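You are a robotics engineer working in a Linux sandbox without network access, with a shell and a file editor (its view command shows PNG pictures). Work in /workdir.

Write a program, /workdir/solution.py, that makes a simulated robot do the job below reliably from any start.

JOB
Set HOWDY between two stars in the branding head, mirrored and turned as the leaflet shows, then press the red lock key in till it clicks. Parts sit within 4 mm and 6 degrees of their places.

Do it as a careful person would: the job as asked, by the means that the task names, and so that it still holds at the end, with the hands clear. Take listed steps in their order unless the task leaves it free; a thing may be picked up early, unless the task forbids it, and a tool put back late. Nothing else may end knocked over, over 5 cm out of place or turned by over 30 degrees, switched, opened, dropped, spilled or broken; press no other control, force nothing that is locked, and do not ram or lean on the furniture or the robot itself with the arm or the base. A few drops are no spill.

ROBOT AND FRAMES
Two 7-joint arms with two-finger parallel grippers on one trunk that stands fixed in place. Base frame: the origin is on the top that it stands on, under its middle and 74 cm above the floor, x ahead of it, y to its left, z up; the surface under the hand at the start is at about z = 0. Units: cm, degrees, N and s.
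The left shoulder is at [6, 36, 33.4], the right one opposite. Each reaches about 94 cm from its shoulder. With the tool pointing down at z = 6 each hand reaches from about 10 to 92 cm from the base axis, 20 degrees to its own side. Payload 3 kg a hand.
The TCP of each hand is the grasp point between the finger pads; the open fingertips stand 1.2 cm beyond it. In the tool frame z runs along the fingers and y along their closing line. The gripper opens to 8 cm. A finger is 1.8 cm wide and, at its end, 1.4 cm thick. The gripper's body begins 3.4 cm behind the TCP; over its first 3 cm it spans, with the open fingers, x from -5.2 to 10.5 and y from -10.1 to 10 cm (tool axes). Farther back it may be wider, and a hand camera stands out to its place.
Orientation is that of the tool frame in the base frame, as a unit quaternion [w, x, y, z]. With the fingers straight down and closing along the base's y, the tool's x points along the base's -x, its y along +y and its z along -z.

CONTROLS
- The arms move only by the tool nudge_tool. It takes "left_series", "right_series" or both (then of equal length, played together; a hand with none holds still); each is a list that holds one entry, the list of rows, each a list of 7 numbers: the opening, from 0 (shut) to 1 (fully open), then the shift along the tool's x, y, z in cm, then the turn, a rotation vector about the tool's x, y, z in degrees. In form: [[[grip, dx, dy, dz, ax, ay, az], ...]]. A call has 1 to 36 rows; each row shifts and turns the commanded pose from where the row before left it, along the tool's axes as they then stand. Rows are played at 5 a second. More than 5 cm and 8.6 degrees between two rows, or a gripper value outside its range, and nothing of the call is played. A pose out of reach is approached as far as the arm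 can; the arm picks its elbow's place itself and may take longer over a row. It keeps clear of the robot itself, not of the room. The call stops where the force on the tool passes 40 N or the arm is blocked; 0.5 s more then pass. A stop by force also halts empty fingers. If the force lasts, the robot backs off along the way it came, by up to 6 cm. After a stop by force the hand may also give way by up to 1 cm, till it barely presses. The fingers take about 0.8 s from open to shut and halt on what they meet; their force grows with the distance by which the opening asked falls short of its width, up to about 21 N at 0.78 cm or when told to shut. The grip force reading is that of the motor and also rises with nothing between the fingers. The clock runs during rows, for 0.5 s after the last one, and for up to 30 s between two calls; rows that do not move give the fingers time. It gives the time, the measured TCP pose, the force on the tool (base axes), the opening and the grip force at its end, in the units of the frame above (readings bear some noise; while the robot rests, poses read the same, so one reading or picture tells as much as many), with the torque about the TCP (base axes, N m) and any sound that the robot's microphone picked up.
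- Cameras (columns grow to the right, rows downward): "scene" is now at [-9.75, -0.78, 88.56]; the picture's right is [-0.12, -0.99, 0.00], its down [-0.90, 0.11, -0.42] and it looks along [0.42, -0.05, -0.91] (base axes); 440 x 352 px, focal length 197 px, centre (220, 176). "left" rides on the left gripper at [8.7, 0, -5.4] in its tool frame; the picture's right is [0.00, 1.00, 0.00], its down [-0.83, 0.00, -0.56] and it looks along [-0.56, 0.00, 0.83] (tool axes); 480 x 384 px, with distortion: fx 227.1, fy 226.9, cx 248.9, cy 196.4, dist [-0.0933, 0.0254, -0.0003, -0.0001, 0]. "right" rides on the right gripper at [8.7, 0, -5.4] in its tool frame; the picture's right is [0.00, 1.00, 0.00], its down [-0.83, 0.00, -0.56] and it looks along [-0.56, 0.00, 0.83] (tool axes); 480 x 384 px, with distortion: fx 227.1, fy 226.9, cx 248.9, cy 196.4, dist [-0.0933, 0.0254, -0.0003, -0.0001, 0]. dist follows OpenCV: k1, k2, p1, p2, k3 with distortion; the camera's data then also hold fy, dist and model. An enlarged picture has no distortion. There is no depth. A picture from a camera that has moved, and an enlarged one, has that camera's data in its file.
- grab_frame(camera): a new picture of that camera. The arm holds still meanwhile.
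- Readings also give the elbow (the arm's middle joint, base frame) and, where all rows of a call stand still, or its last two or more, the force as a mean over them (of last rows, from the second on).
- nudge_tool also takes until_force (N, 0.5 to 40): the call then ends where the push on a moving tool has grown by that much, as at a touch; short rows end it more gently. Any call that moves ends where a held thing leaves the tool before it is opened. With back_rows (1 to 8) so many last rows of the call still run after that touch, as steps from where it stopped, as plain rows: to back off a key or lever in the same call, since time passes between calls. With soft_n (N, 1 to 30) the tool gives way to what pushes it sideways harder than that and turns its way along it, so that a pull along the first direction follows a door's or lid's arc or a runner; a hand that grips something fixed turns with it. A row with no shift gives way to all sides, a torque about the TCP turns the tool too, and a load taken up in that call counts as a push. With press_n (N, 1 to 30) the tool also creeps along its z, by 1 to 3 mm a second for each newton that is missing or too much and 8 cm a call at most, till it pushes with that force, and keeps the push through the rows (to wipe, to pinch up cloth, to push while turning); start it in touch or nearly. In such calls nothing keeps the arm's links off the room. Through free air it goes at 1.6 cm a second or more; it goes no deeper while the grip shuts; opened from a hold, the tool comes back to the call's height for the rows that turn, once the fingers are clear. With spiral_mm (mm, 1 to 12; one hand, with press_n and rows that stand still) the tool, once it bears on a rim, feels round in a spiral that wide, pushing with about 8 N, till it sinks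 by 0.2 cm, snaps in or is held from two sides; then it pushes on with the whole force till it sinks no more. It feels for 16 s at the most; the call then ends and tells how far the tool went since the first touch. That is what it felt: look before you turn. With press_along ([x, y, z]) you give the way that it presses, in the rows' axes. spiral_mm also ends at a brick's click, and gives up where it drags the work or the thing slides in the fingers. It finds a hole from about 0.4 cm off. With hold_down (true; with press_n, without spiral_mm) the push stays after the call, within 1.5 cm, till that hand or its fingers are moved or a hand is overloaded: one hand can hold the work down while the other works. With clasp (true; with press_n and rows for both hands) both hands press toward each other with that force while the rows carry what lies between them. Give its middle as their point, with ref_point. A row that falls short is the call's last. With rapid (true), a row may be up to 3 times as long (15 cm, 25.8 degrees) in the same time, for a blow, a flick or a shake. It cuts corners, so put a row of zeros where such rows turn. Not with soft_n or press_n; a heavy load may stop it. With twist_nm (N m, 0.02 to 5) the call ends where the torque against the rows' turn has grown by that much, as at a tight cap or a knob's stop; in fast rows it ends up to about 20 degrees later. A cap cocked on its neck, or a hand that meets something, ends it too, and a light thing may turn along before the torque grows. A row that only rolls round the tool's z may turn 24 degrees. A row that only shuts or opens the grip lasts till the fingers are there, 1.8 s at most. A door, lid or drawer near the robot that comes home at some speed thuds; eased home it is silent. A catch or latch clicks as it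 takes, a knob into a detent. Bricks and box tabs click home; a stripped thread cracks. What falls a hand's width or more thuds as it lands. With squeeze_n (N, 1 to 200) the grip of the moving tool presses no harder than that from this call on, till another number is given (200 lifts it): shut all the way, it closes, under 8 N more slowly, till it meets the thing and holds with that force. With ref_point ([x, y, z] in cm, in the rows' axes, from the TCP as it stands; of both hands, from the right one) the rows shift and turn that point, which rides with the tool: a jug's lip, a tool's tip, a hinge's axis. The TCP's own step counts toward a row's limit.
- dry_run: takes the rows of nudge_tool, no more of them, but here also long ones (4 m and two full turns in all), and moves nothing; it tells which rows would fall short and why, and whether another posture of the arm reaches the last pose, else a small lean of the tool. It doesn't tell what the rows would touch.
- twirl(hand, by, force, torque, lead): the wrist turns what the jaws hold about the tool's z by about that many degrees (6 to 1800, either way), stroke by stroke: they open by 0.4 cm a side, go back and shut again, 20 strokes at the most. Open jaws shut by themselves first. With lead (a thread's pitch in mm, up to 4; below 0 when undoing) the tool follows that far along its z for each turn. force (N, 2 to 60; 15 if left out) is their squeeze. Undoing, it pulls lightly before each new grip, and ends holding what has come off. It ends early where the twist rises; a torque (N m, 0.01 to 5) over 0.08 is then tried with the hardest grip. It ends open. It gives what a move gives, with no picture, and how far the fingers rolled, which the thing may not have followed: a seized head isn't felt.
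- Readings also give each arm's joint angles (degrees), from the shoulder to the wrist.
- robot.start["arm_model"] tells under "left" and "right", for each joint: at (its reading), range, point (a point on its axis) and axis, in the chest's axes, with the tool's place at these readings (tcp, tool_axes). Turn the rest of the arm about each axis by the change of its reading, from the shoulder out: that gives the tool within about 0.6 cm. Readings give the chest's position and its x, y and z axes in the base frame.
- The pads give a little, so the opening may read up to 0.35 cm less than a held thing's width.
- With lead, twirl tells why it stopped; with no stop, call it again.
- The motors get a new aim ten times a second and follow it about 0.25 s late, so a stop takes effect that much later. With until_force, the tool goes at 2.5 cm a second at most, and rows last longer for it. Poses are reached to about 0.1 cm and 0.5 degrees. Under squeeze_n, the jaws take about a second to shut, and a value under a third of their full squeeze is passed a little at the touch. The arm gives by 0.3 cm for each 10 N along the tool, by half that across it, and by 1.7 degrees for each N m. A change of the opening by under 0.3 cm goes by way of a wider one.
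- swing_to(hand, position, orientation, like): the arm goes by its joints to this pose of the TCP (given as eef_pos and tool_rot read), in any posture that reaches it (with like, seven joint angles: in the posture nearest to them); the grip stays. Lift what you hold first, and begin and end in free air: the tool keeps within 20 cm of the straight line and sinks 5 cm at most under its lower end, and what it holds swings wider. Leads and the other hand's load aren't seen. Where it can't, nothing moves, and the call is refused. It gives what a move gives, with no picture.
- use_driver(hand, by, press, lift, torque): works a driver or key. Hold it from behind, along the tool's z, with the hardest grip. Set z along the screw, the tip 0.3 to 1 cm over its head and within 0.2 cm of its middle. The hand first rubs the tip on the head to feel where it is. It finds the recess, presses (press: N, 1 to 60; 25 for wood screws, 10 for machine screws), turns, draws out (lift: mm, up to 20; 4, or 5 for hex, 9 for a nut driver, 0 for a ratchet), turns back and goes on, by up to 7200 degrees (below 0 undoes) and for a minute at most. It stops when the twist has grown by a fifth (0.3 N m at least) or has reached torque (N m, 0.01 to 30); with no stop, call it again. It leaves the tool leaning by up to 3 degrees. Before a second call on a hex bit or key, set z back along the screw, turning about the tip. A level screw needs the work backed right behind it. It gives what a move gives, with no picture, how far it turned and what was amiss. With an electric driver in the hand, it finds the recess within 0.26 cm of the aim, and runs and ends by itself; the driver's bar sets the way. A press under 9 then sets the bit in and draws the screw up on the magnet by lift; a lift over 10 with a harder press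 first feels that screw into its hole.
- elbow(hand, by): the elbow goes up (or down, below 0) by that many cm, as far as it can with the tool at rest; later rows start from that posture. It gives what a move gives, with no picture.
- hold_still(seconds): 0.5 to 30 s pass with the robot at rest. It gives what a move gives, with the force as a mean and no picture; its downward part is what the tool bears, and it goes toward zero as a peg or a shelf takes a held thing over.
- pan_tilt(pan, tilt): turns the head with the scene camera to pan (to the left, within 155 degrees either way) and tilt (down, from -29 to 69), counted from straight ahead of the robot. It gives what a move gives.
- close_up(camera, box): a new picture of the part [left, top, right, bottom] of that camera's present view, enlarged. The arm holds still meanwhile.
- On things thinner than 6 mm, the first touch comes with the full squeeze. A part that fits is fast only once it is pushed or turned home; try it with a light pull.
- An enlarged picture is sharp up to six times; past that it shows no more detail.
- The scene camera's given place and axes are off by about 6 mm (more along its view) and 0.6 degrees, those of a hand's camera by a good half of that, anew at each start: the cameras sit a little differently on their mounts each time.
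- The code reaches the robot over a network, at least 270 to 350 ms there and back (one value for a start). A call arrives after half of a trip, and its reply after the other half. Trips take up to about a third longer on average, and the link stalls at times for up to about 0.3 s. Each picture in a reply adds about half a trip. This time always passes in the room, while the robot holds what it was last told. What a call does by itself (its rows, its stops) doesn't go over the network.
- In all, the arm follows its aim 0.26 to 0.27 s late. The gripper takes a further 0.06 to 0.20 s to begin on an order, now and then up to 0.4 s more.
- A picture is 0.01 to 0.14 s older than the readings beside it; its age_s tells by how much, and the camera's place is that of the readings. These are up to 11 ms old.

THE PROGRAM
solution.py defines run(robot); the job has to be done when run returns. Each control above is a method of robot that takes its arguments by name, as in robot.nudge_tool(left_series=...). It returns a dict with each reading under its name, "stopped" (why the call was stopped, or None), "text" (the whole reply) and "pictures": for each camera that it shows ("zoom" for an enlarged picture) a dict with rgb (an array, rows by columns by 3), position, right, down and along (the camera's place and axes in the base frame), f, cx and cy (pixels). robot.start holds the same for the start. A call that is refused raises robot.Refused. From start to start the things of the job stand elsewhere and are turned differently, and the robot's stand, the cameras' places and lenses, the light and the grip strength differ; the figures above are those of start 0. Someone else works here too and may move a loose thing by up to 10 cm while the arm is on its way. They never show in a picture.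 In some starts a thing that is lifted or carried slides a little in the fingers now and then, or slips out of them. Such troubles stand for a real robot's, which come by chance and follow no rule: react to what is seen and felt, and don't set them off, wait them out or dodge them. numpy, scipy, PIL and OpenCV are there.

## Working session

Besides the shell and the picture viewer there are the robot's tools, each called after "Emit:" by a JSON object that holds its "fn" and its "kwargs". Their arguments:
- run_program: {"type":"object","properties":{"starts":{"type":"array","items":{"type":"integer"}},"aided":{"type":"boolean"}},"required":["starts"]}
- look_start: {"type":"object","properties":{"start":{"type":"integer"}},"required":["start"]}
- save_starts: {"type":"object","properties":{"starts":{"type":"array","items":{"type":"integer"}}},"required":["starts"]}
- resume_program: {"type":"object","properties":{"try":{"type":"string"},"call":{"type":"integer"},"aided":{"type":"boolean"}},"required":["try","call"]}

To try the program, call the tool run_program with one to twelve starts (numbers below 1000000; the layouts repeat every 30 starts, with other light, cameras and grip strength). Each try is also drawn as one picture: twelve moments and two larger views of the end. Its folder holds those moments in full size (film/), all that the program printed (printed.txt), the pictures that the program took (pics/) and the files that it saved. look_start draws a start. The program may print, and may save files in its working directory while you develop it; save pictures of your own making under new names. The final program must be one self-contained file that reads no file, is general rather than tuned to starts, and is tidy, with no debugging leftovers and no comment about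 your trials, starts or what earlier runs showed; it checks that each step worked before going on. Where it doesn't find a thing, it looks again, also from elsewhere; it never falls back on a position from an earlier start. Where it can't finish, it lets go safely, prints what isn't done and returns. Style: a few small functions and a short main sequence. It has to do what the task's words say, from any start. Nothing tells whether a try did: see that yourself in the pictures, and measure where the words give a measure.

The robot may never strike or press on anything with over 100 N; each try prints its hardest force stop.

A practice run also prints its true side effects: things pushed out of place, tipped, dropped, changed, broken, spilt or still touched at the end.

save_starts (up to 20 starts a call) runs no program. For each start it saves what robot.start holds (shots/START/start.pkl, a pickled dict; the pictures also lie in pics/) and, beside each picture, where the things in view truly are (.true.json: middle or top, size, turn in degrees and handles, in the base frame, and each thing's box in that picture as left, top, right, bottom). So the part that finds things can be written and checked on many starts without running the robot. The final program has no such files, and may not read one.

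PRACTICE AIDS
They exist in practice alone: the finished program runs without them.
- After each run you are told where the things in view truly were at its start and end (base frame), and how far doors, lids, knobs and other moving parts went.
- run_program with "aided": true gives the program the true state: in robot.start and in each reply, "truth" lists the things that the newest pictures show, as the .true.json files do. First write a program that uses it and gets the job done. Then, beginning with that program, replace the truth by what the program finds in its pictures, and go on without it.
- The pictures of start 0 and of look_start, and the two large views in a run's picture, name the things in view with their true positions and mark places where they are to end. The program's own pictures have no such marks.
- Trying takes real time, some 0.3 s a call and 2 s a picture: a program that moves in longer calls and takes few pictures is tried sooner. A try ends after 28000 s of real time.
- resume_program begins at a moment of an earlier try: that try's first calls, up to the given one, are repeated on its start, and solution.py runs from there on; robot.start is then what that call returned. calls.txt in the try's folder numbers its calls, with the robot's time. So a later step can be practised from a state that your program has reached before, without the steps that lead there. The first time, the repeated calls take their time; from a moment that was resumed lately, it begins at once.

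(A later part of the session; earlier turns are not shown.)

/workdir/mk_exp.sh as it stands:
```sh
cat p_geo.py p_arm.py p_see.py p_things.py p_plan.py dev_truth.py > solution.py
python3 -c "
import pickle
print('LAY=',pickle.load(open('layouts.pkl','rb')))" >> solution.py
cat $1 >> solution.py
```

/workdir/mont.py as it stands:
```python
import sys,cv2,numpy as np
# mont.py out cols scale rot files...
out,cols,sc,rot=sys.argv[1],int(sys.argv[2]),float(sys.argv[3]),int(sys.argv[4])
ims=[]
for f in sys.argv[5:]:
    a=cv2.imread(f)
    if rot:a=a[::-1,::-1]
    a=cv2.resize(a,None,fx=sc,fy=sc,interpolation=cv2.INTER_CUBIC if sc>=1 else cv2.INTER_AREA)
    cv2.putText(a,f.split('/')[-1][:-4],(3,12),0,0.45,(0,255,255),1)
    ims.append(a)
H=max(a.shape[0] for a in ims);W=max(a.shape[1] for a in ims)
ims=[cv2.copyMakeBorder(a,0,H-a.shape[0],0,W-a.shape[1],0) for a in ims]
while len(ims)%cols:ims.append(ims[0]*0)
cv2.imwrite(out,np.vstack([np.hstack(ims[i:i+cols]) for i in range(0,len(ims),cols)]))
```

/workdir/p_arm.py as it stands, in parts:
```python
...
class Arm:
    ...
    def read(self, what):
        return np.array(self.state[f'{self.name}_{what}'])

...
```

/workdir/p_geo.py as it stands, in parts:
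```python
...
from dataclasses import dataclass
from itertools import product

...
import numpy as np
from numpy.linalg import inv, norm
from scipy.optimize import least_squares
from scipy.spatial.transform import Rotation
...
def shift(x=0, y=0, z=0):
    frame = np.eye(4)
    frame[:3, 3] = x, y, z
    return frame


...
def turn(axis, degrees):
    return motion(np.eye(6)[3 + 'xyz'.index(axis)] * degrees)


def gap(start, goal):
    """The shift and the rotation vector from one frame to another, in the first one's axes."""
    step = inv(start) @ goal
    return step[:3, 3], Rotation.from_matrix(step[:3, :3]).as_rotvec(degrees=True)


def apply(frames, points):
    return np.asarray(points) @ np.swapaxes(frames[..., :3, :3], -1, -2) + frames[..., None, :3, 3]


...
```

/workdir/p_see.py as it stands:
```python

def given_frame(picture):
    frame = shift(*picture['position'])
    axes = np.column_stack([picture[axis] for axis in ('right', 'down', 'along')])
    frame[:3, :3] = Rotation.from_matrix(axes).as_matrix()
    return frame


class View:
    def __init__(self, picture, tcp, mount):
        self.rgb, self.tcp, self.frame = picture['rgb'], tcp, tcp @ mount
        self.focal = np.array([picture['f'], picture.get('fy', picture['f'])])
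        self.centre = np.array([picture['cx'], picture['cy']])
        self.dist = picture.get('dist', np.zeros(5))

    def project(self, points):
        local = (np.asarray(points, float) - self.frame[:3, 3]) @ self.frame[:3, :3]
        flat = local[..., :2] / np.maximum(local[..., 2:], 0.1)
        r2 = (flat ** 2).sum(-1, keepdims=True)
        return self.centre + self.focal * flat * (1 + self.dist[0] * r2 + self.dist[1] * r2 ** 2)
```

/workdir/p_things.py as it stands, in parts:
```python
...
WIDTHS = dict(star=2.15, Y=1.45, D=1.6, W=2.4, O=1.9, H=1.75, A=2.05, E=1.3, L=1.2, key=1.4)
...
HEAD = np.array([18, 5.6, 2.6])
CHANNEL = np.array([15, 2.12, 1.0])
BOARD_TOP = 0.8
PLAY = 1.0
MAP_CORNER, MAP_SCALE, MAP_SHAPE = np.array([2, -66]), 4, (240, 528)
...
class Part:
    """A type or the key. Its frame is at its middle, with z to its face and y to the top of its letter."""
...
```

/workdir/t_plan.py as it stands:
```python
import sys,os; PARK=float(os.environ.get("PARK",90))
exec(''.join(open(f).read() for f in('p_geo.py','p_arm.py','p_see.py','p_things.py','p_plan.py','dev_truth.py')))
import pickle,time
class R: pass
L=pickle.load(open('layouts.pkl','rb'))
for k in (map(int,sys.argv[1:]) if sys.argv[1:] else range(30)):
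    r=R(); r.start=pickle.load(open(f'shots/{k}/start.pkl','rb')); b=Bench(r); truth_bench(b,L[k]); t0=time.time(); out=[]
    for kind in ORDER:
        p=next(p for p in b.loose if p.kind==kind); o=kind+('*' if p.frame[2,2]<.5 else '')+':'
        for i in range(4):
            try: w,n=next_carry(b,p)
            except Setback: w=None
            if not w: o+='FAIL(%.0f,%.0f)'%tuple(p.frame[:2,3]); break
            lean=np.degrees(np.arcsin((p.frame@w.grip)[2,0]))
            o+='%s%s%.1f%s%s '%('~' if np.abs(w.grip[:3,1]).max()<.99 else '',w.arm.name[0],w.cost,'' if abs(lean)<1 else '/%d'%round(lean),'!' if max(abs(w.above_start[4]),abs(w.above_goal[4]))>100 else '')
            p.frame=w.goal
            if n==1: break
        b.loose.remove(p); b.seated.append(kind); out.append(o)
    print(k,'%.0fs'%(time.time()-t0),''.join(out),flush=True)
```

Emit:
{"fn": "run_program", "kwargs": {"starts": [0], "aided": true}}

```text
start 0: the program ran to its end; ended at 432 s after 190 calls; force stops 0; side effects: none; picture: runs/014_start0/film.png
truly, at the start (base frame, cm): branding head middle [39.6, -2.0, 1.4], turned -90.0 degrees; star type middle [21.0, 1.4, 1.2], turned -24.0 degrees; letter y type middle [48.1, -14.7, 1.2], turned 34.0 degrees; letter w type middle [37.5, -20.9, 2.0], turned -34.0 degrees; letter o type middle [46.4, -20.3, 1.2], turned 174.0 degrees; star type middle [18.9, 20.8, 1.2], turned -105.0 degrees; howdy hat brand leaflet middle [64.4, 3.4, 13.3], turned -90.0 degrees; type board middle [31.4, -25.6, 0.4], turned -95.0 degrees; type board middle [32.8, 19.7, 0.4], turned -102.0 degrees
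truly, at the end (base frame, cm): branding head middle [39.6, -2.0, 1.4], turned -90.0 degrees; star type middle [32.0, -6.8, 2.8], turned -90.0 degrees; letter y type middle [32.0, 2.6, 2.8], turned -90.0 degrees; letter d type middle [32.0, 1.1, 2.8], turned -90.0 degrees; letter w type middle [32.0, -0.9, 2.8], turned -90.0 degrees; letter o type middle [32.0, -3.1, 2.8], turned 90.0 degrees; letter h type middle [32.0, -4.9, 2.8], turned 90.0 degrees; star type middle [32.0, 4.4, 2.8], turned -90.0 degrees; lock key middle [32.0, -8.7, 3.3], turned 90.0 degrees; type board middle [32.8, 19.7, 0.4], turned -102.0 degrees; type board middle [31.4, -25.6, 0.4], turned -95.0 degrees; howdy hat brand leaflet middle [64.4, 3.4, 13.3], turned -90.0 degrees
layout 0
star right 1.9 w 1.96 [ 45.  29.  32. 119. -25.  38.  19.] dq 0.0 [ 50.  40.  25. 116. -32.  30.  24.] 42.7
   dz 0.02 x -6.42 [ 55.  24.   2. 140.  -3.  17. -31.]
Y right 2.3 w 1.97 [  18.    9.    8.  150.    2.    9. -189.] dq 5.0 [  21.   26.    4.  146.   -7.   -4. -183.] 81.5
   dz 0.04 x -4.59 [ 63.  23.  -5. 136.  -8.  31. -25.]
D right 1.2 w 1.94 [ 62.   4.  -0. 153.  -0.  23.  17.] dq 3.0 [ 61.  21.   0. 150.  -2.   9.  18.] 115.8
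   dz 0.72 x -3.1 [ 53.  19.   1. 146.  -2.  15. -34.]
W left 2.0 w 1.95 [ 61.  33.  -0. 104.   0.  43.  27.] dq 0.0 [ 61.  43.   0. 102.  -1.  35.  28.] 165.7
   dz 0.04 x -1.03 [ 53.  21.   2. 145.  -2.  14. -33.]
O left 1.7 w 1.93 [54. 41. -0. 92.  0. 48. 48.] dq 0.0 [54. 51.  0. 89.  0. 41. 48.] 202.4
   dz 0.76 x 1.04 [ 55.  21.   1. 141.  -2.  17. -32.]
H right 2.3 w 1.95 [  32.   22.   36.  130.  -23.   35. -117.] dq 1.0 [  38.   34.   27.  126.  -35.   27. -109.] 253.1
   dz 0.05 x 2.98 [ 50.  17.  -0. 154.   0.  10. -40.]
star left 2.0 w 1.97 [ 66.  -1.  -0. 160.   0.  21.  42.] dq 12.0 [ 60.  18.   3. 156. -13.   6.  52.] 301.4
   dz 0.04 x 4.83 [ 56.  26.   2. 135.  -3.  19. -29.]
key left 1.6 w 1.94 [ 37.  22.  37. 125. -28.  49. -20.] dq 0.0 [ 43.  34.  29. 123. -38.  42. -13.] 342.1
   dz 0.01 x 6.77 [ 66.  28.  -4. 125.  -6.  38. -23.]
press 3 [31.97 -9.03  5.35] F [ 0.2 -3.4  0.8] w 1.94 stopped in row 3 (left hand): the force on the too []
press 5 [31.97 -9.03  5.35] F [ 1.1 -0.1  0.2] w 1.94 stopped in row 4 (left hand): the force on the too []
press 8 [31.97 -9.03  5.35] F [-0.3 -3.9 -0.4] w 1.94 stopped in row 5 (left hand): the force on the too []
press 12 [31.97 -9.02  5.35] F [-1.1 -2.7  0.5] w 1.94 stopped in row 7 (left hand): the force on the too []
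press 16 [31.97 -9.03  5.34] F [-0.3 -0.4  0.2] w 1.94 stopped in row 7 (left hand): the force on the too []
press 20 [31.98 -9.04  5.33] F [-2.8  6.1 16.2] w 1.94  []
press 30 [31.98 -9.17  4.79] F [-3.8  3.  17. ] w 1.94  []
lean -45 [19.97 -0.05  3.32] F [1.  1.4 1.3] w 3.01 stopped in row 19 (left hand): the force on the to []
[-0.14  0.02  0.  ]
lean -52 [19.98 -0.05  4.48] F [ 0.  -0.1  1. ] w 3.01 stopped in row 12 (left hand): the force on the to []
[-0.08  0.01  0.02]
lean 58 [20.01 -0.05  2.02] F [ 0.3 -0.2 -0.8] w 3.01 stopped in row 28 (left hand): the force on the to []
[ 0.01  0.01 -0.02]
```

```bash
cd /workdir && ls runs/014_start0/pics/*zoom.png > /tmp/l; python3 mont.py pics/a.png 3 0.9 1 $(sed -n '1p;7p;8p' /tmp/l); sed -n 150,175p runs/014_start0/calls.txt | tr '\n' ';'
```

```text
150 348.5 s nudge_tool;151 349.9 s nudge_tool;152 351.4 s nudge_tool;153 354.3 s nudge_tool;154 354.7 s close_up;155 356.3 s nudge_tool;156 356.6 s close_up;157 358.4 s nudge_tool;158 358.7 s close_up;159 360.7 s nudge_tool;160 361.1 s close_up;161 363.4 s nudge_tool;162 363.8 s close_up;163 366.2 s nudge_tool;164 366.5 s close_up;165 369.1 s nudge_tool;166 369.4 s close_up;167 372.3 s nudge_tool;168 372.6 s close_up;169 375.5 s nudge_tool;170 377.6 s nudge_tool;171 378.0 s close_up;172 379.9 s nudge_tool;173 382.6 s swing_to;174 385.4 s swing_to;175 389.5 s nudge_tool;
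```

View /workdir/pics/a.png

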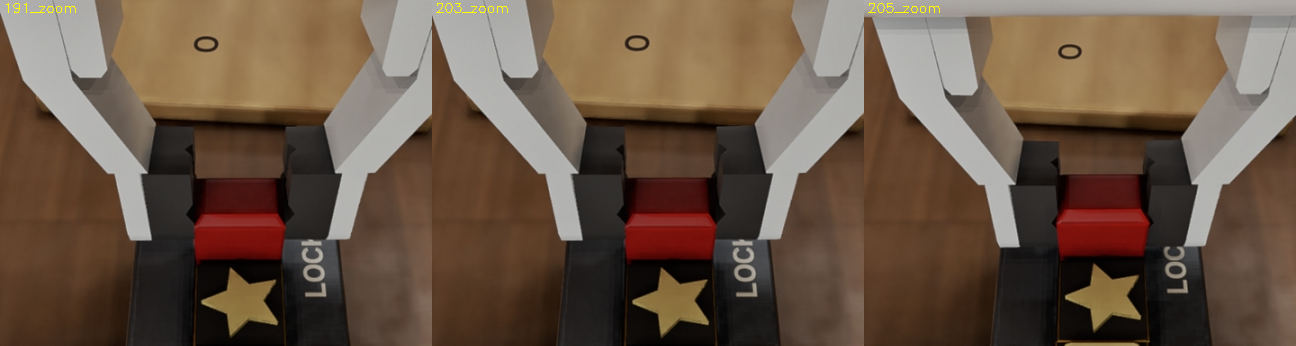

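```bash
cd /workdir && cat > solution.py <<'EOF'
def show(r,s):
    known=('time','left_','right_','chest','head')
    print(s,r['left_eef_pos'],r['left_wrist_force'],[l for l in r['text'].split('\n') if not l.startswith(known)],[k for k in r if not k.startswith(known)])
def run(robot):
    show(robot.start,'start')
    for i in range(13):
        show(robot.nudge_tool(left_series=[[[0,0,0,0.15,0,0,0]]+[[0]*7]*2]),'d%d'%i)
    show(robot.nudge_tool(left_series=[[[0.4]+[0]*6]*2+[[0.4,0,0,-2,0,0,0]]*2+[[0]*7]*3]),'up')
    show(robot.nudge_tool(left_series=[[[0,0,0,0.2,0,0,0]]*20],until_force=4),'touch')
    for i in range(8):
        show(robot.nudge_tool(left_series=[[[0,0,0,0.15,0,0,0]]+[[0]*7]*2]),'p%d'%i)
    robot.close_up(camera='left',box=[160,200,340,344])
EOF
```

```text
(no output)
```

Emit:
{"fn": "resume_program", "kwargs": {"try": "014_start0", "call": 152, "aided": true}}

```text
start 0: the program ran to its end; ended at 392 s after 24 calls; force stops 0; side effects: bh key is still touched; picture: runs/015_start0/film.png
truly, at the start (base frame, cm): branding head middle [39.6, -2.0, 1.4], turned -90.0 degrees; star type middle [21.0, 1.4, 1.2], turned -24.0 degrees; letter y type middle [48.1, -14.7, 1.2], turned 34.0 degrees; letter w type middle [37.5, -20.9, 2.0], turned -34.0 degrees; letter o type middle [46.4, -20.3, 1.2], turned 174.0 degrees; star type middle [18.9, 20.8, 1.2], turned -105.0 degrees; howdy hat brand leaflet middle [64.4, 3.4, 13.3], turned -90.0 degrees; type board middle [31.4, -25.6, 0.4], turned -95.0 degrees; type board middle [32.8, 19.7, 0.4], turned -102.0 degrees
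truly, at the end (base frame, cm): branding head middle [39.6, -2.0, 1.4], turned -90.0 degrees; star type middle [32.0, -6.8, 2.8], turned -90.0 degrees; letter y type middle [32.0, 2.6, 2.8], turned -90.0 degrees; letter h type middle [32.0, -4.9, 2.8], turned 90.0 degrees; lock key middle [32.0, -8.8, 3.3], turned 90.0 degrees; type board middle [31.4, -25.6, 0.4], turned -95.0 degrees; type board middle [32.8, 19.7, 0.4], turned -102.0 degrees; howdy hat brand leaflet middle [64.4, 3.4, 13.3], turned -90.0 degrees
 "left joints allow a turn about the tool's z of", 'truth', 'pictures']
d12 [31.97, -8.8, 5.39] [1.0, -6.9, 1.0] ["left joints allow a turn about the tool's z of: [220.0, -170.0]"] ['stopped', 'text', "left joints allow a turn about the tool's z of", 'truth', 'pictures']
up [31.98, -9.41, 9.12] [0.1, -0.2, 0.3] ["left joints allow a turn about the tool's z of: [220.0, -180.0]"] ['stopped', 'text', "left joints allow a turn about the tool's z of", 'truth', 'pictures']
touch [32.0, -8.85, 6.34] [0.0, -0.4, 0.5] ["left joints allow a turn about the tool's z of: [220.0, -170.0]", "stopped in row 17 (left hand): the force on the tool changed by as much as was asked; the commanded pose now lies on the row's line, as far along as the tool got"] ['stopped', 'text', "left joints allow a turn about the tool's z of", 'stopped in row 17 (left hand)', 'truth', 'pictures']
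p0 [31.99, -8.85, 6.36] [-1.4, -2.8, 2.5] ["left joints allow a turn about the tool's z of: [220.0, -170.0]", 'heard: snap'] ['stopped', 'text', "left joints allow a turn about the tool's z of", 'heard', 'truth', 'pictures']
p1 [31.99, -8.85, 6.35] [1.2, -2.0, 6.7] ["left joints allow a turn about the tool's z of: [220.0, -170.0]"] ['stopped', 'text', "left joints allow a turn about the tool's z of", 'truth', 'pictures']
p2 [31.99, -8.85, 6.35] [0.1, 0.3, 8.4] ["left joints allow a turn about the tool's z of: [220.0, -170.0]"] ['stopped', 'text', "left joints allow a turn about the tool's z of", 'truth', 'pictures']
p3 [32.0, -8.85, 6.35] [-2.8, -0.8, 14.3] ["left joints allow a turn about the tool's z of: [220.0, -170.0]"] ['stopped', 'text', "left joints allow a turn about the tool's z of", 'truth', 'pictures']
p4 [32.0, -8.85, 6.35] [-1.3, 0.1, 16.1] ["left joints allow a turn about the tool's z of: [220.0, -170.0]"] ['stopped', 'text', "left joints allow a turn about the tool's z of", 'truth', 'pictures']
p5 [32.01, -8.86, 6.34] [-2.0, 2.5, 21.7] ["left joints allow a turn about the tool's z of: [220.0, -170.0]"] ['stopped', 'text', "left joints allow a turn about the tool's z of", 'truth', 'pictures']
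p6 [32.01, -8.86, 6.34] [-2.5, 3.4, 23.8] ["left joints allow a turn about the tool's z of: [220.0, -170.0]"] ['stopped', 'text', "left joints allow a turn about the tool's z of", 'truth', 'pictures']
p7 [32.02, -8.86, 6.34] [-4.0, 0.8, 25.9] ["left joints allow a turn about the tool's z of: [220.0, -170.0]"] ['stopped', 'text', "left joints allow a turn about the tool's z of", 'truth', 'pictures']
```

```bash
cd /workdir && cut -c1-60 runs/015_start0/printed.txt | head -16; grep -c heard runs/015_start0/printed.txt; grep -n "heard" runs/015_start0/printed.txt | cut -c1-150
```

```text
start [32.0, -8.99, 7.12] [-0.2, -0.3, -0.5] ["left joints a
d0 [32.0, -8.97, 6.98] [0.1, 0.2, -0.5] ["left joints allow 
d1 [32.02, -8.96, 6.85] [-0.1, -0.2, -0.9] ["left joints all
d2 [32.0, -8.87, 6.72] [-0.1, 0.6, -1.4] ["left joints allow
d3 [32.01, -8.87, 6.6] [1.1, -0.1, -0.7] ["left joints allow
d4 [32.0, -8.85, 6.43] [-0.1, 0.0, -1.5] ["left joints allow
d5 [32.01, -8.85, 6.29] [-0.7, -2.6, 0.5] ["left joints allo
d6 [31.97, -8.82, 6.22] [0.8, -3.1, 0.5] ["left joints allow
d7 [31.98, -8.83, 6.03] [0.7, -2.7, 1.1] ["left joints allow
d8 [31.97, -8.84, 5.87] [0.2, -3.6, 0.1] ["left joints allow
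d9 [31.99, -8.8, 5.77] [0.9, -4.7, 0.0] ["left joints allow 
d10 [31.98, -8.82, 5.66] [0.0, -6.4, 0.9] ["left joints allo
d11 [31.95, -8.79, 5.55] [0.9, -6.5, 0.1] ["left joints allo
d12 [31.97, -8.8, 5.39] [1.0, -6.9, 1.0] ["left joints allow
up [31.98, -9.41, 9.12] [0.1, -0.2, 0.3] ["left joints allow
touch [32.0, -8.85, 6.34] [0.0, -0.4, 0.5] ["left joints all
1
17:p0 [31.99, -8.85, 6.36] [-1.4, -2.8, 2.5] ["left joints allow a turn about the tool's z of: [220.0, -170.0]", 'heard: snap'] ['stopped', 'text', "l
```

```bash
cd /workdir
cat > t_cal.py <<'EOF'
exec(''.join(open(f).read() for f in('p_geo.py','p_see.py')))
import pickle,glob
np.set_printoptions(precision=4,suppress=True,linewidth=170)
for f in sorted(glob.glob('runs/009*/data.pkl'))[:4]:
    d=pickle.load(open(f,'rb'))
    for h in('left','right'):
        E=[e for e in d['log'] if e['hand']==h]
        M=np.array([np.r_[gap(e['tcp'],given_frame(e['pic']))] for e in E])
        A=np.vstack([np.hstack([e['tcp'][:3,:3],np.eye(3)]) for e in E]); y=np.hstack([np.array(e['pic']['position'])-e['tcp'][:3,3] for e in E])
        x=np.linalg.lstsq(A,y,rcond=None)[0]; r=(A@x-y).reshape(-1,3)
        print(h,len(E),x,'res',np.percentile(norm(r,axis=1),[50,90,100]),'rot',np.percentile(norm(M[:,3:]-np.median(M[:,3:],0),axis=1),[50,90,100]))
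print(e['pic']['position'],e['pic']['right'],d['start']['left_tool_rot'],d['start']['left_eef_pos'])
L=pickle.load(open('layouts.pkl','rb'))
o=[]
for T in L.values():
    h=[t for t in T if t['name']=='branding head'][0]
    o+=[(t['centre'][1]-h['centre'][1]) for t in T if t['name'].endswith('type') or 'key' in t['name']]
print(min(o),max(o),[round([t for t in T if t['name']=='bead board'][0]['centre'][1]-[t for t in T if t['name']=='branding head'][0]['centre'][1]) for T in L.values()])
EOF
python3 t_cal.py
```

```text
left 24 [ 8.6529  0.0056 -5.3548 -0.1342  0.0054 -0.028 ] res [0.0429 0.0686 0.0856] rot [0.1056 0.1879 0.2166]
right 24 [ 8.6406 -0.0099 -5.3187 -0.0178 -0.0459 -0.0302] res [0.0304 0.0452 0.0551] rot [0.1189 0.1722 0.2237]
left 24 [ 8.6565  0.0081 -5.3662  0.105  -0.034  -0.0465] res [0.0321 0.0545 0.0693] rot [0.1392 0.2223 0.3757]
right 23 [ 8.6505 -0.0063 -5.3369  0.0202  0.0106 -0.0406] res [0.0361 0.0596 0.0667] rot [0.1367 0.2259 0.261 ]
left 20 [ 8.6306 -0.0121 -5.3145  0.1313  0.0638  0.0108] res [0.0282 0.0766 0.0871] rot [0.1449 0.231  0.3103]
right 31 [ 8.6445  0.0054 -5.3175  0.0139  0.0171 -0.0304] res [0.0261 0.047  0.0659] rot [0.112  0.1788 0.2168]
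left 24 [ 8.6452 -0.0099 -5.35    0.0886  0.1058 -0.0284] res [0.0341 0.0623 0.0709] rot [0.0849 0.1293 0.1415]
right 25 [ 8.6415 -0.0014 -5.3209 -0.0029  0.0164 -0.0281] res [0.0415 0.0579 0.0705] rot [0.0765 0.1565 0.1633]Traceback (most recent call last):
  File "/workdir/t_cal.py", line 12, in <module>
    print(e['pic']['position'],e['pic']['right'],d['start']['left_tool_rot'],d['start']['left_eef_pos'])
          ^
NameError: name 'e' is not defined. Did you mean: 'E'?
```

```bash
cd /workdir && cat > p_see.py <<'EOF'

# ---------------------------------------------------------------- pictures

def given_frame(picture):
    frame = shift(*picture['position'])
    axes = np.column_stack([picture[axis] for axis in ('right', 'down', 'along')])
    frame[:3, :3] = Rotation.from_matrix(axes).as_matrix()
    return frame


def blur(image, pixels):
    return cv2.GaussianBlur(image, (0, 0), pixels)


def sample(image, pixels):
    return cv2.remap(image, pixels.astype(np.float32), None, cv2.INTER_LINEAR, borderMode=cv2.BORDER_REPLICATE)


class View:
    """A picture with its camera's frame. Its tones are lightness, redness and yellowness on a log scale."""

    def __init__(self, picture, correction):
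        self.picture, self.frame = picture, given_frame(picture) @ correction
        self.eye, self.focal = self.frame[:3, 3], picture['f']
        self.centre = np.array([picture['cx'], picture['cy']]) - 0.5
        self.grey = picture['rgb'][..., :2].mean(2).astype(np.float32)
        red, green, blue = cv2.split(np.log(picture['rgb'].astype(np.float32) + 10))
        self.tones = cv2.merge([green, red - green, green - blue])

    def project(self, points):
        local = (points - self.eye) @ self.frame[:3, :3]
        return self.centre + self.focal * local[..., :2] / np.maximum(local[..., 2:], 0.1)

    def inset(self, points):
        """How many pixels the points lie inside the picture's border."""
        pixels = self.project(points)
        return np.minimum(pixels, self.grey.shape[::-1] - pixels).min(-1)

    def meet(self, pixel, height):
        """The point at that height which a pixel shows."""
        ray = self.frame[:3, :3] @ [*(pixel - self.centre) / self.focal, 1]
        return self.eye + ray * (height - self.eye[2]) / ray[2]

    def scale(self, point):
        """Pixels to a cm at a point."""
        return self.focal / ((point - self.eye) @ self.frame[:3, 2])

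    def flatten(self, plane, size, scale):
        """The lightness of a square of the plane's x and y, seen straight on; rows run along y."""
        steps = (np.arange(size) - (size - 1) / 2) / scale
        points = apply(plane, np.dstack([*np.meshgrid(steps, steps), np.zeros((size, size))]))
        return sample(blur(self.grey, 0.4 * self.scale(plane[:3, 3]) / scale), self.project(points))


# ---------------------------------------------------------------- faces of the types

ROUND = np.column_stack([np.cos(np.linspace(0, 2 * np.pi, 41)), np.sin(np.linspace(0, 2 * np.pi, 41))])
TOP = 0.673
STROKES = dict(
    Y=[[(-0.463, TOP), (0, 0), (0.463, TOP)], [(0, 0), (0, -TOP)]],
    D=[[(0.539, TOP), *ROUND[10:31] * (0.654, TOP) + (0.115, 0), (0.539, -TOP), (0.539, TOP)]],
    W=[[(-0.938, TOP), (-0.47, -TOP), (0, 0.4), (0.47, -TOP), (0.938, TOP)]],
    O=[ROUND * (0.687, TOP)],
    H=[[(-0.614, TOP), (-0.614, -TOP)], [(0.614, TOP), (0.614, -TOP)], [(-0.614, 0), (0.614, 0)]],
    A=[[(-0.76, -TOP), (0, TOP), (0.76, -TOP)], [(-0.5, -0.22), (0.5, -0.22)]],
    E=[[(-0.39, TOP), (0.39, TOP), (0.39, -TOP), (-0.39, -TOP)], [(0.39, 0), (-0.23, 0)]],
    L=[[(0.339, TOP), (0.339, -TOP), (-0.339, -TOP)]],
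    star=[])
STAR = ROUND[:40:4, ::-1] * np.tile([[0.928], [0.446]], (5, 1)) - (0, 0.087)
FACE_SIZE, FACE_SCALE = 37, 12


def draw_face(kind, angle=0, scale=120, size=370):
    """A type's face, turned by an angle: its letter and its whole area, each as a picture of 0 and 1."""
    def pixels(points):
        return np.round(np.array(points) @ turn('z', angle)[:2, :2].T * scale + (size - 1) / 2).astype(np.int32)

    letter, area = np.zeros((2, size, size), np.float32)
    cv2.polylines(letter, [pixels(stroke) for stroke in STROKES[kind]], False, 1, round(0.3 * scale))
    cv2.fillPoly(letter, [pixels(STAR)], float(kind == 'star'))
    cv2.fillPoly(area, [pixels(CORNERS * (WIDTHS[kind] / 2 - 0.08, 0.92))], 1)
    return letter, area


@cache
def face_patterns(step):
    """For every kind and every so many degrees: the label, the letter's pattern and the face's area."""
    labels = list(product(STROKES, range(0, 360, step)))
    small = np.array([[cv2.resize(image, (FACE_SIZE, FACE_SIZE), interpolation=cv2.INTER_AREA)
                       for image in draw_face(*label)] for label in labels])
    areas = (small[:, 1] > 0.5).reshape(len(labels), -1).astype(np.float32)
    letters = np.array([blur(letter, 0.6).ravel() for letter in small[:, 0]])
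    letters = (letters - (letters * areas).sum(1, keepdims=True) / areas.sum(1, keepdims=True)) * areas
    return labels, letters / norm(letters, axis=1, keepdims=True), areas


def read_face(view, plane, reach, step=10):
    """The type whose face lies in the plane within reach of its middle, and how well it matches."""
    labels, letters, areas = face_patterns(step)
    slack = round(reach * FACE_SCALE)
    flat = view.flatten(plane, FACE_SIZE + 2 * slack, FACE_SCALE)
    patches = sliding_window_view(flat, (FACE_SIZE, FACE_SIZE)).reshape(-1, FACE_SIZE ** 2)
    count, sums = areas.sum(1), patches @ areas.T
    spread = patches ** 2 @ areas.T - sums ** 2 / count
    scores = patches @ letters.T / np.sqrt(spread + 0.02 * sums ** 2 / count + count)
    place, label = np.unravel_index(scores.argmax(), scores.shape)
    y, x = (np.array(divmod(place, 2 * slack + 1)) - slack) / FACE_SCALE
    kind, angle = labels[label]
    return Part(kind, plane @ shift(x, y, -1.12) @ turn('z', angle)), scores.max()

EOF
sed -i 's/^from itertools import product/from functools import cache\nfrom itertools import product/; s/^from numpy.linalg import inv, norm/from numpy.lib.stride_tricks import sliding_window_view\nfrom numpy.linalg import inv, norm/' p_geo.py
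sed -i 's/^BOARD_TOP = 0.8/CORNERS = np.array([(1, 1), (-1, 1), (-1, -1), (1, -1)])\nBOARD_TOP = 0.8/' p_things.py
cat > p_survey.py <<'EOF'

# ---------------------------------------------------------------- survey of the table

def mosaic(views, images, height):
    """A map of the table at a height, each cell from the picture that has it nearest to its middle."""
    cells = np.dstack([*np.indices(MAP_SHAPE) / MAP_SCALE + MAP_CORNER[:, None, None], np.full(MAP_SHAPE, height)])
    insets = np.array([view.inset(cells) for view in views])
    layers = np.array([sample(image, view.project(cells)) for view, image in zip(views, images)])
    return layers[(insets.argmax(0), *np.indices(MAP_SHAPE))] * (insets.max(0) > 0)[..., None]


def find_shape(tones, patches, angles):
    """The frame on a map at which rectangles (x, y, length, width, weights of the tones) fit best."""
    best, half = (-np.inf, None), 26 * MAP_SCALE
    padded = cv2.copyMakeBorder(tones, half, half, half, half, cv2.BORDER_CONSTANT)
    for angle in angles:
        pattern = np.zeros((2 * half + 1, 2 * half + 1, 3), np.float32)
        for x, y, length, width, weights in patches:
            corners = ((x, y) + CORNERS * (length, width) / 2) @ turn('z', angle)[:2, :2].T
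            cv2.fillPoly(pattern, [np.round(corners[:, ::-1] * MAP_SCALE + half).astype(np.int32)], weights)
        scores = cv2.matchTemplate(padded, pattern, cv2.TM_CCORR) / np.abs(pattern).sum()
        cell = np.unravel_index(scores.argmax(), scores.shape)
        if scores.max() > best[0]:
            best = scores.max(), shift(*MAP_CORNER + np.divide(cell, MAP_SCALE)) @ turn('z', angle)
    return best[::-1]


def level_tones(view):
    return blur(view.tones, 1.2) - np.median(view.tones[::4, ::4], (0, 1))


def find_head(views):
    """The head is a dark block with a red handle."""
    tones = np.clip(mosaic(views, map(level_tones, views), HEAD[2]), -0.7, 0.4)
    shape = [(0, 0, 20.4, 8, (1, 1, 0)), (0, 0, *HEAD[:2], (-0.6, -0.6, 0)), (0, 13.2, 2.4, 9, (0, 2, 0))]
    rough, _ = find_shape(tones, shape, range(0, 360, 15))
    return find_shape(tones, shape, yaw_of(rough) + np.arange(-8, 9, 2))


def find_leaflet(views):
    """The middle of the front edge of the leaflet, which is pale and stands at the back."""
    tones = np.clip(mosaic(views, map(level_tones, views), 0), -0.5, 0.5)
    tones[:(42 - MAP_CORNER[0]) * MAP_SCALE] = 0
    shape = [(0, 0.3, 48, 3.6, (-0.5, 1, 0)), (0, 1.1, 42, 2, (0.5, -1, 0))]
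    return find_shape(tones, shape, range(-106, -73, 2))


def bare_table(views):
    """A map of how far each cell is from any sharp edge, with boards and the like filled in."""
    def edges(view):
        smooth = blur(view.tones, 1.6) * np.float32((1, 2.5, 1.5))
        slope = np.hypot(*np.gradient(smooth, axis=(0, 1))).max(2)
        return np.dstack([cv2.dilate(slope, np.ones((3, 3))), np.ones_like(slope)])

    slope, seen = cv2.split(mosaic(views, map(edges, views), 0.8))
    taken = binary_closing(np.pad((slope > 0.05) | (seen == 0), 4, constant_values=True), iterations=3)
    pieces, _ = label(~taken[4:-4, 4:-4])
    table = (np.bincount(pieces.ravel()) > 330 * MAP_SCALE ** 2)[pieces] & (pieces > 0)
    return distance_transform_edt(np.pad(table, 1))[1:-1, 1:-1] / MAP_SCALE


def spots(view):
    """Points at which something of a type's size stands out, each with its excess of the three tones."""
    middle = view.meet(np.array(view.grey.shape[::-1]) / 2, 2)
    scale = view.scale(middle)
    coded = np.clip(128 + 60 * level_tones(view), 0, 255).astype(np.uint8)
    excess = (coded.astype(np.float32) - cv2.medianBlur(coded, round(3 * scale) * 2 + 1)) / 60
    odd = blur(norm(excess * np.float32((0.6, 1.5, 1.5)), axis=2), 0.55 * scale)
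    peaks = np.argwhere((odd == cv2.dilate(odd, np.ones((round(2 * scale),) * 2))) & (odd > 0.16))
    excess = blur(excess, 0.45 * scale)
    return [(view.meet(peak[::-1], 2), excess[tuple(peak)]) for peak in peaks]

EOF
cat >> p_geo.py <<'EOF'

def yaw_of(frame):
    return np.degrees(np.arctan2(frame[1, 0], frame[0, 0]))

EOF
sed -i 's/^from scipy.optimize/from scipy.ndimage import binary_closing, distance_transform_edt, label\nfrom scipy.optimize/' p_geo.py
cat > t_lib.py <<'EOF'
exec(''.join(open(f).read() for f in('p_geo.py','p_arm.py','p_things.py','p_see.py','p_survey.py','p_plan.py','dev_truth.py')))
import pickle,glob,time,sys
LAY=pickle.load(open('layouts.pkl','rb'))
def tiles():
    for f in sorted(glob.glob('runs/00[689]*/data.pkl')+glob.glob('runs/01[01]*/data.pkl')):
        d=pickle.load(open(f,'rb')); n=int(f.split('start')[1].split('/')[0])
        yield n,[View(e['pic'],np.eye(4)) for e in d['log'] if e['tag']=='tile'],LAY[n%30]
EOF
cat > t_survey.py <<'EOF'
from t_lib import *
ims=[]
for n,V,T in tiles():
    t0=time.time(); H,s=find_head(V); t1=time.time(); Lf,s2=find_leaflet(V); 
    h=[t for t in T if t['name']=='branding head'][0]; l=[t for t in T if 'leaflet' in t['name']][0]
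    Ht=shift(*h['centre'][:2])@turn('z',h['yaw'])@shift(0,-7.6); Lt=shift(*l['centre'][:2])@turn('z',l['yaw'])@shift(0,-9.65)
    g=gap(Ht,H); g2=gap(Lt,Lf)
    print(n,len(V),'head %.2f'%s,g[0][:2],'%.0f'%g[1][2],'leaf %.2f'%s2,g2[0][:2],'%.0f'%g2[1][2],'%.1fs'%(t1-t0))
    if n>=60 and len(ims)<12:
        c=bare_table(V); m=mosaic(V,[v.picture['rgb'] for v in V],1).astype('u1'); m[c==0]//=3; m[c>10,2]=255; ims.append(m[::-1,::-1])
cv2.imwrite('pics/a.png',np.vstack([np.hstack(ims[i:i+3]) for i in range(0,12,3)])[...,::-1])
EOF
python3 t_survey.py
```

```text
1 8 head 0.11 [-1.65  0.63] -8 leaf 0.19 [-0.    0.65] 0 2.1s
8 8 head 0.13 [ 0.58 -1.63] 2 leaf 0.17 [0.09 0.02] 1 1.6s
14 12 head 0.12 [-1.75 -0.25] -7 leaf 0.18 [-0.13  0.1 ] -0 1.6s
32 12 head 0.14 [0.49 1.68] 2 leaf 0.17 [0.03 0.43] 1 2.5s
33 12 head 0.11 [0.45 1.59] 3 leaf 0.17 [0.09 0.24] -1 2.5s
34 12 head 0.11 [5.71 1.68] 25 leaf 0.15 [-0.24  0.11] -0 2.5s
35 12 head 0.12 [ 1.9  -1.09] 6 leaf 0.18 [0.29 0.24] -1 2.5s
37 12 head 0.13 [2.16 0.13] 10 leaf 0.17 [0.   0.14] 1 2.4s
45 12 head 0.12 [-1.42  0.85] -8 leaf 0.18 [0.13 0.05] -1 2.5s
47 12 head 0.13 [-0.86  1.  ] -3 leaf 0.18 [-0.06  0.7 ] 1 1.6s
52 12 head 0.11 [-0.7   1.75] -4 leaf 0.16 [0.09 0.29] -1 1.6s
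54 12 head 0.13 [-1.96 -0.21] -9 leaf 0.16 [ 0.22 -0.27] -1 1.6s
56 12 head 0.12 [1.26 1.42] 5 leaf 0.18 [0.31 0.3 ] 1 1.9s
60 12 head 0.12 [-0.75  0.5 ] -4 leaf 0.18 [ 0.4 -0. ] 0 2.3s
61 12 head 0.12 [-0.61  0.22] -2 leaf 0.17 [-0.25  0.15] 0 2.5s
66 12 head 0.13 [-1.24 -0.18] -5 leaf 0.17 [0.25 0.84] 1 2.5s
68 12 head 0.13 [0.68 1.37] 2 leaf 0.16 [-0.16 -0.  ] -1 1.9s
69 12 head 0.12 [-0.09  1.15] 1 leaf 0.18 [-0.17  0.23] -0 1.9s
70 12 head 0.11 [ 1.5 -0.5] 7 leaf 0.16 [0.31 0.17] 0 2.2s
71 12 head 0.13 [1.17 0.97] 5 leaf 0.17 [-0.54  0.86] -1 1.8s
72 12 head 0.12 [-2.14 -0.47] -9 leaf 0.18 [-0.06  0.13] 2 2.6s
73 12 head 0.12 [-1.5  0.2] -7 leaf 0.18 [0.15 0.29] -0 2.0s
76 12 head 0.12 [-3.    0.25] -13 leaf 0.20 [-0.21  0.63] -0 2.1s
78 12 head 0.11 [-1.17  1.33] -4 leaf 0.18 [0.09 0.25] -1 2.4s
79 12 head 0.11 [3.55 0.51] 19 leaf 0.17 [-0.13 -0.2 ] 1 1.9s
80 12 head 0.10 [1.05 1.58] 3 leaf 0.17 [0.48 0.41] -3 1.9s
81 12 head 0.11 [1.18 1.35] 2 leaf 0.16 [0.44 0.  ] -1 2.1s
83 12 head 0.12 [ 1.42 -0.55] 5 leaf 0.16 [0.14 0.4 ] -1 1.9s
85 12 head 0.11 [1.5  1.25] 4 leaf 0.19 [-0.05  0.4 ] 0 2.2s
87 12 head 0.12 [-1.7   0.07] -8 leaf 0.19 [0.19 0.16] 0 2.5s
88 12 head 0.11 [-2.25  0.5 ] -13 leaf 0.16 [0.26 0.32] -3 2.0s
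89 12 head 0.10 [-1.14  1.43] -1 leaf 0.15 [-0.3   0.07] -1 2.0s
```

View /workdir/pics/a.png

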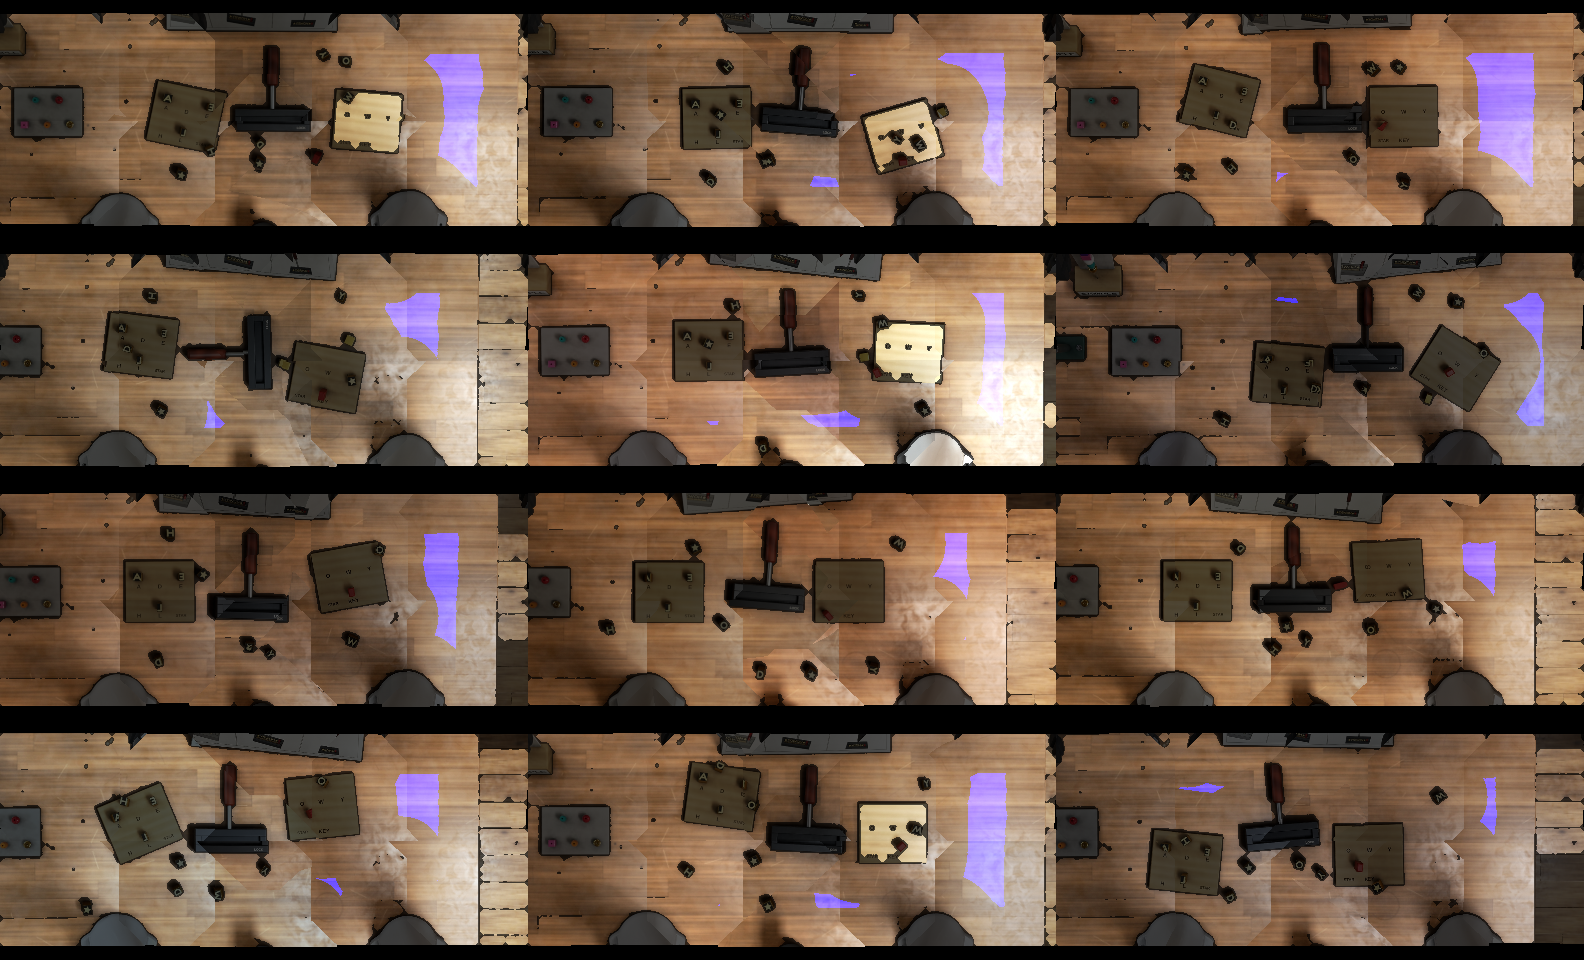

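```bash
cd /workdir && cat > t_x.py <<'EOF'
from t_lib import *
for n,V,T in tiles():
    if n==79: break
tones = np.clip(mosaic(V, map(level_tones, V), HEAD[2]), -0.7, 0.4); print(tones.dtype)
p=np.zeros((5,5,3),'f4'); cv2.fillPoly(p,[np.array([[0,0],[4,0],[4,4]])],(-0.6,-0.6,0)); print(p[0,2])
m=np.hstack([tones[::-1,::-1,k] for k in range(3)])
cv2.imwrite('pics/a.png',np.clip(128+m*180,0,255))
EOF
python3 t_x.py
```

```text
float32
[-0.6 -0.6  0. ][ WARN:0@4.726] global loadsave.cpp:1063 imwrite_ Unsupported depth image for selected encoder is fallbacked to CV_8U.
```

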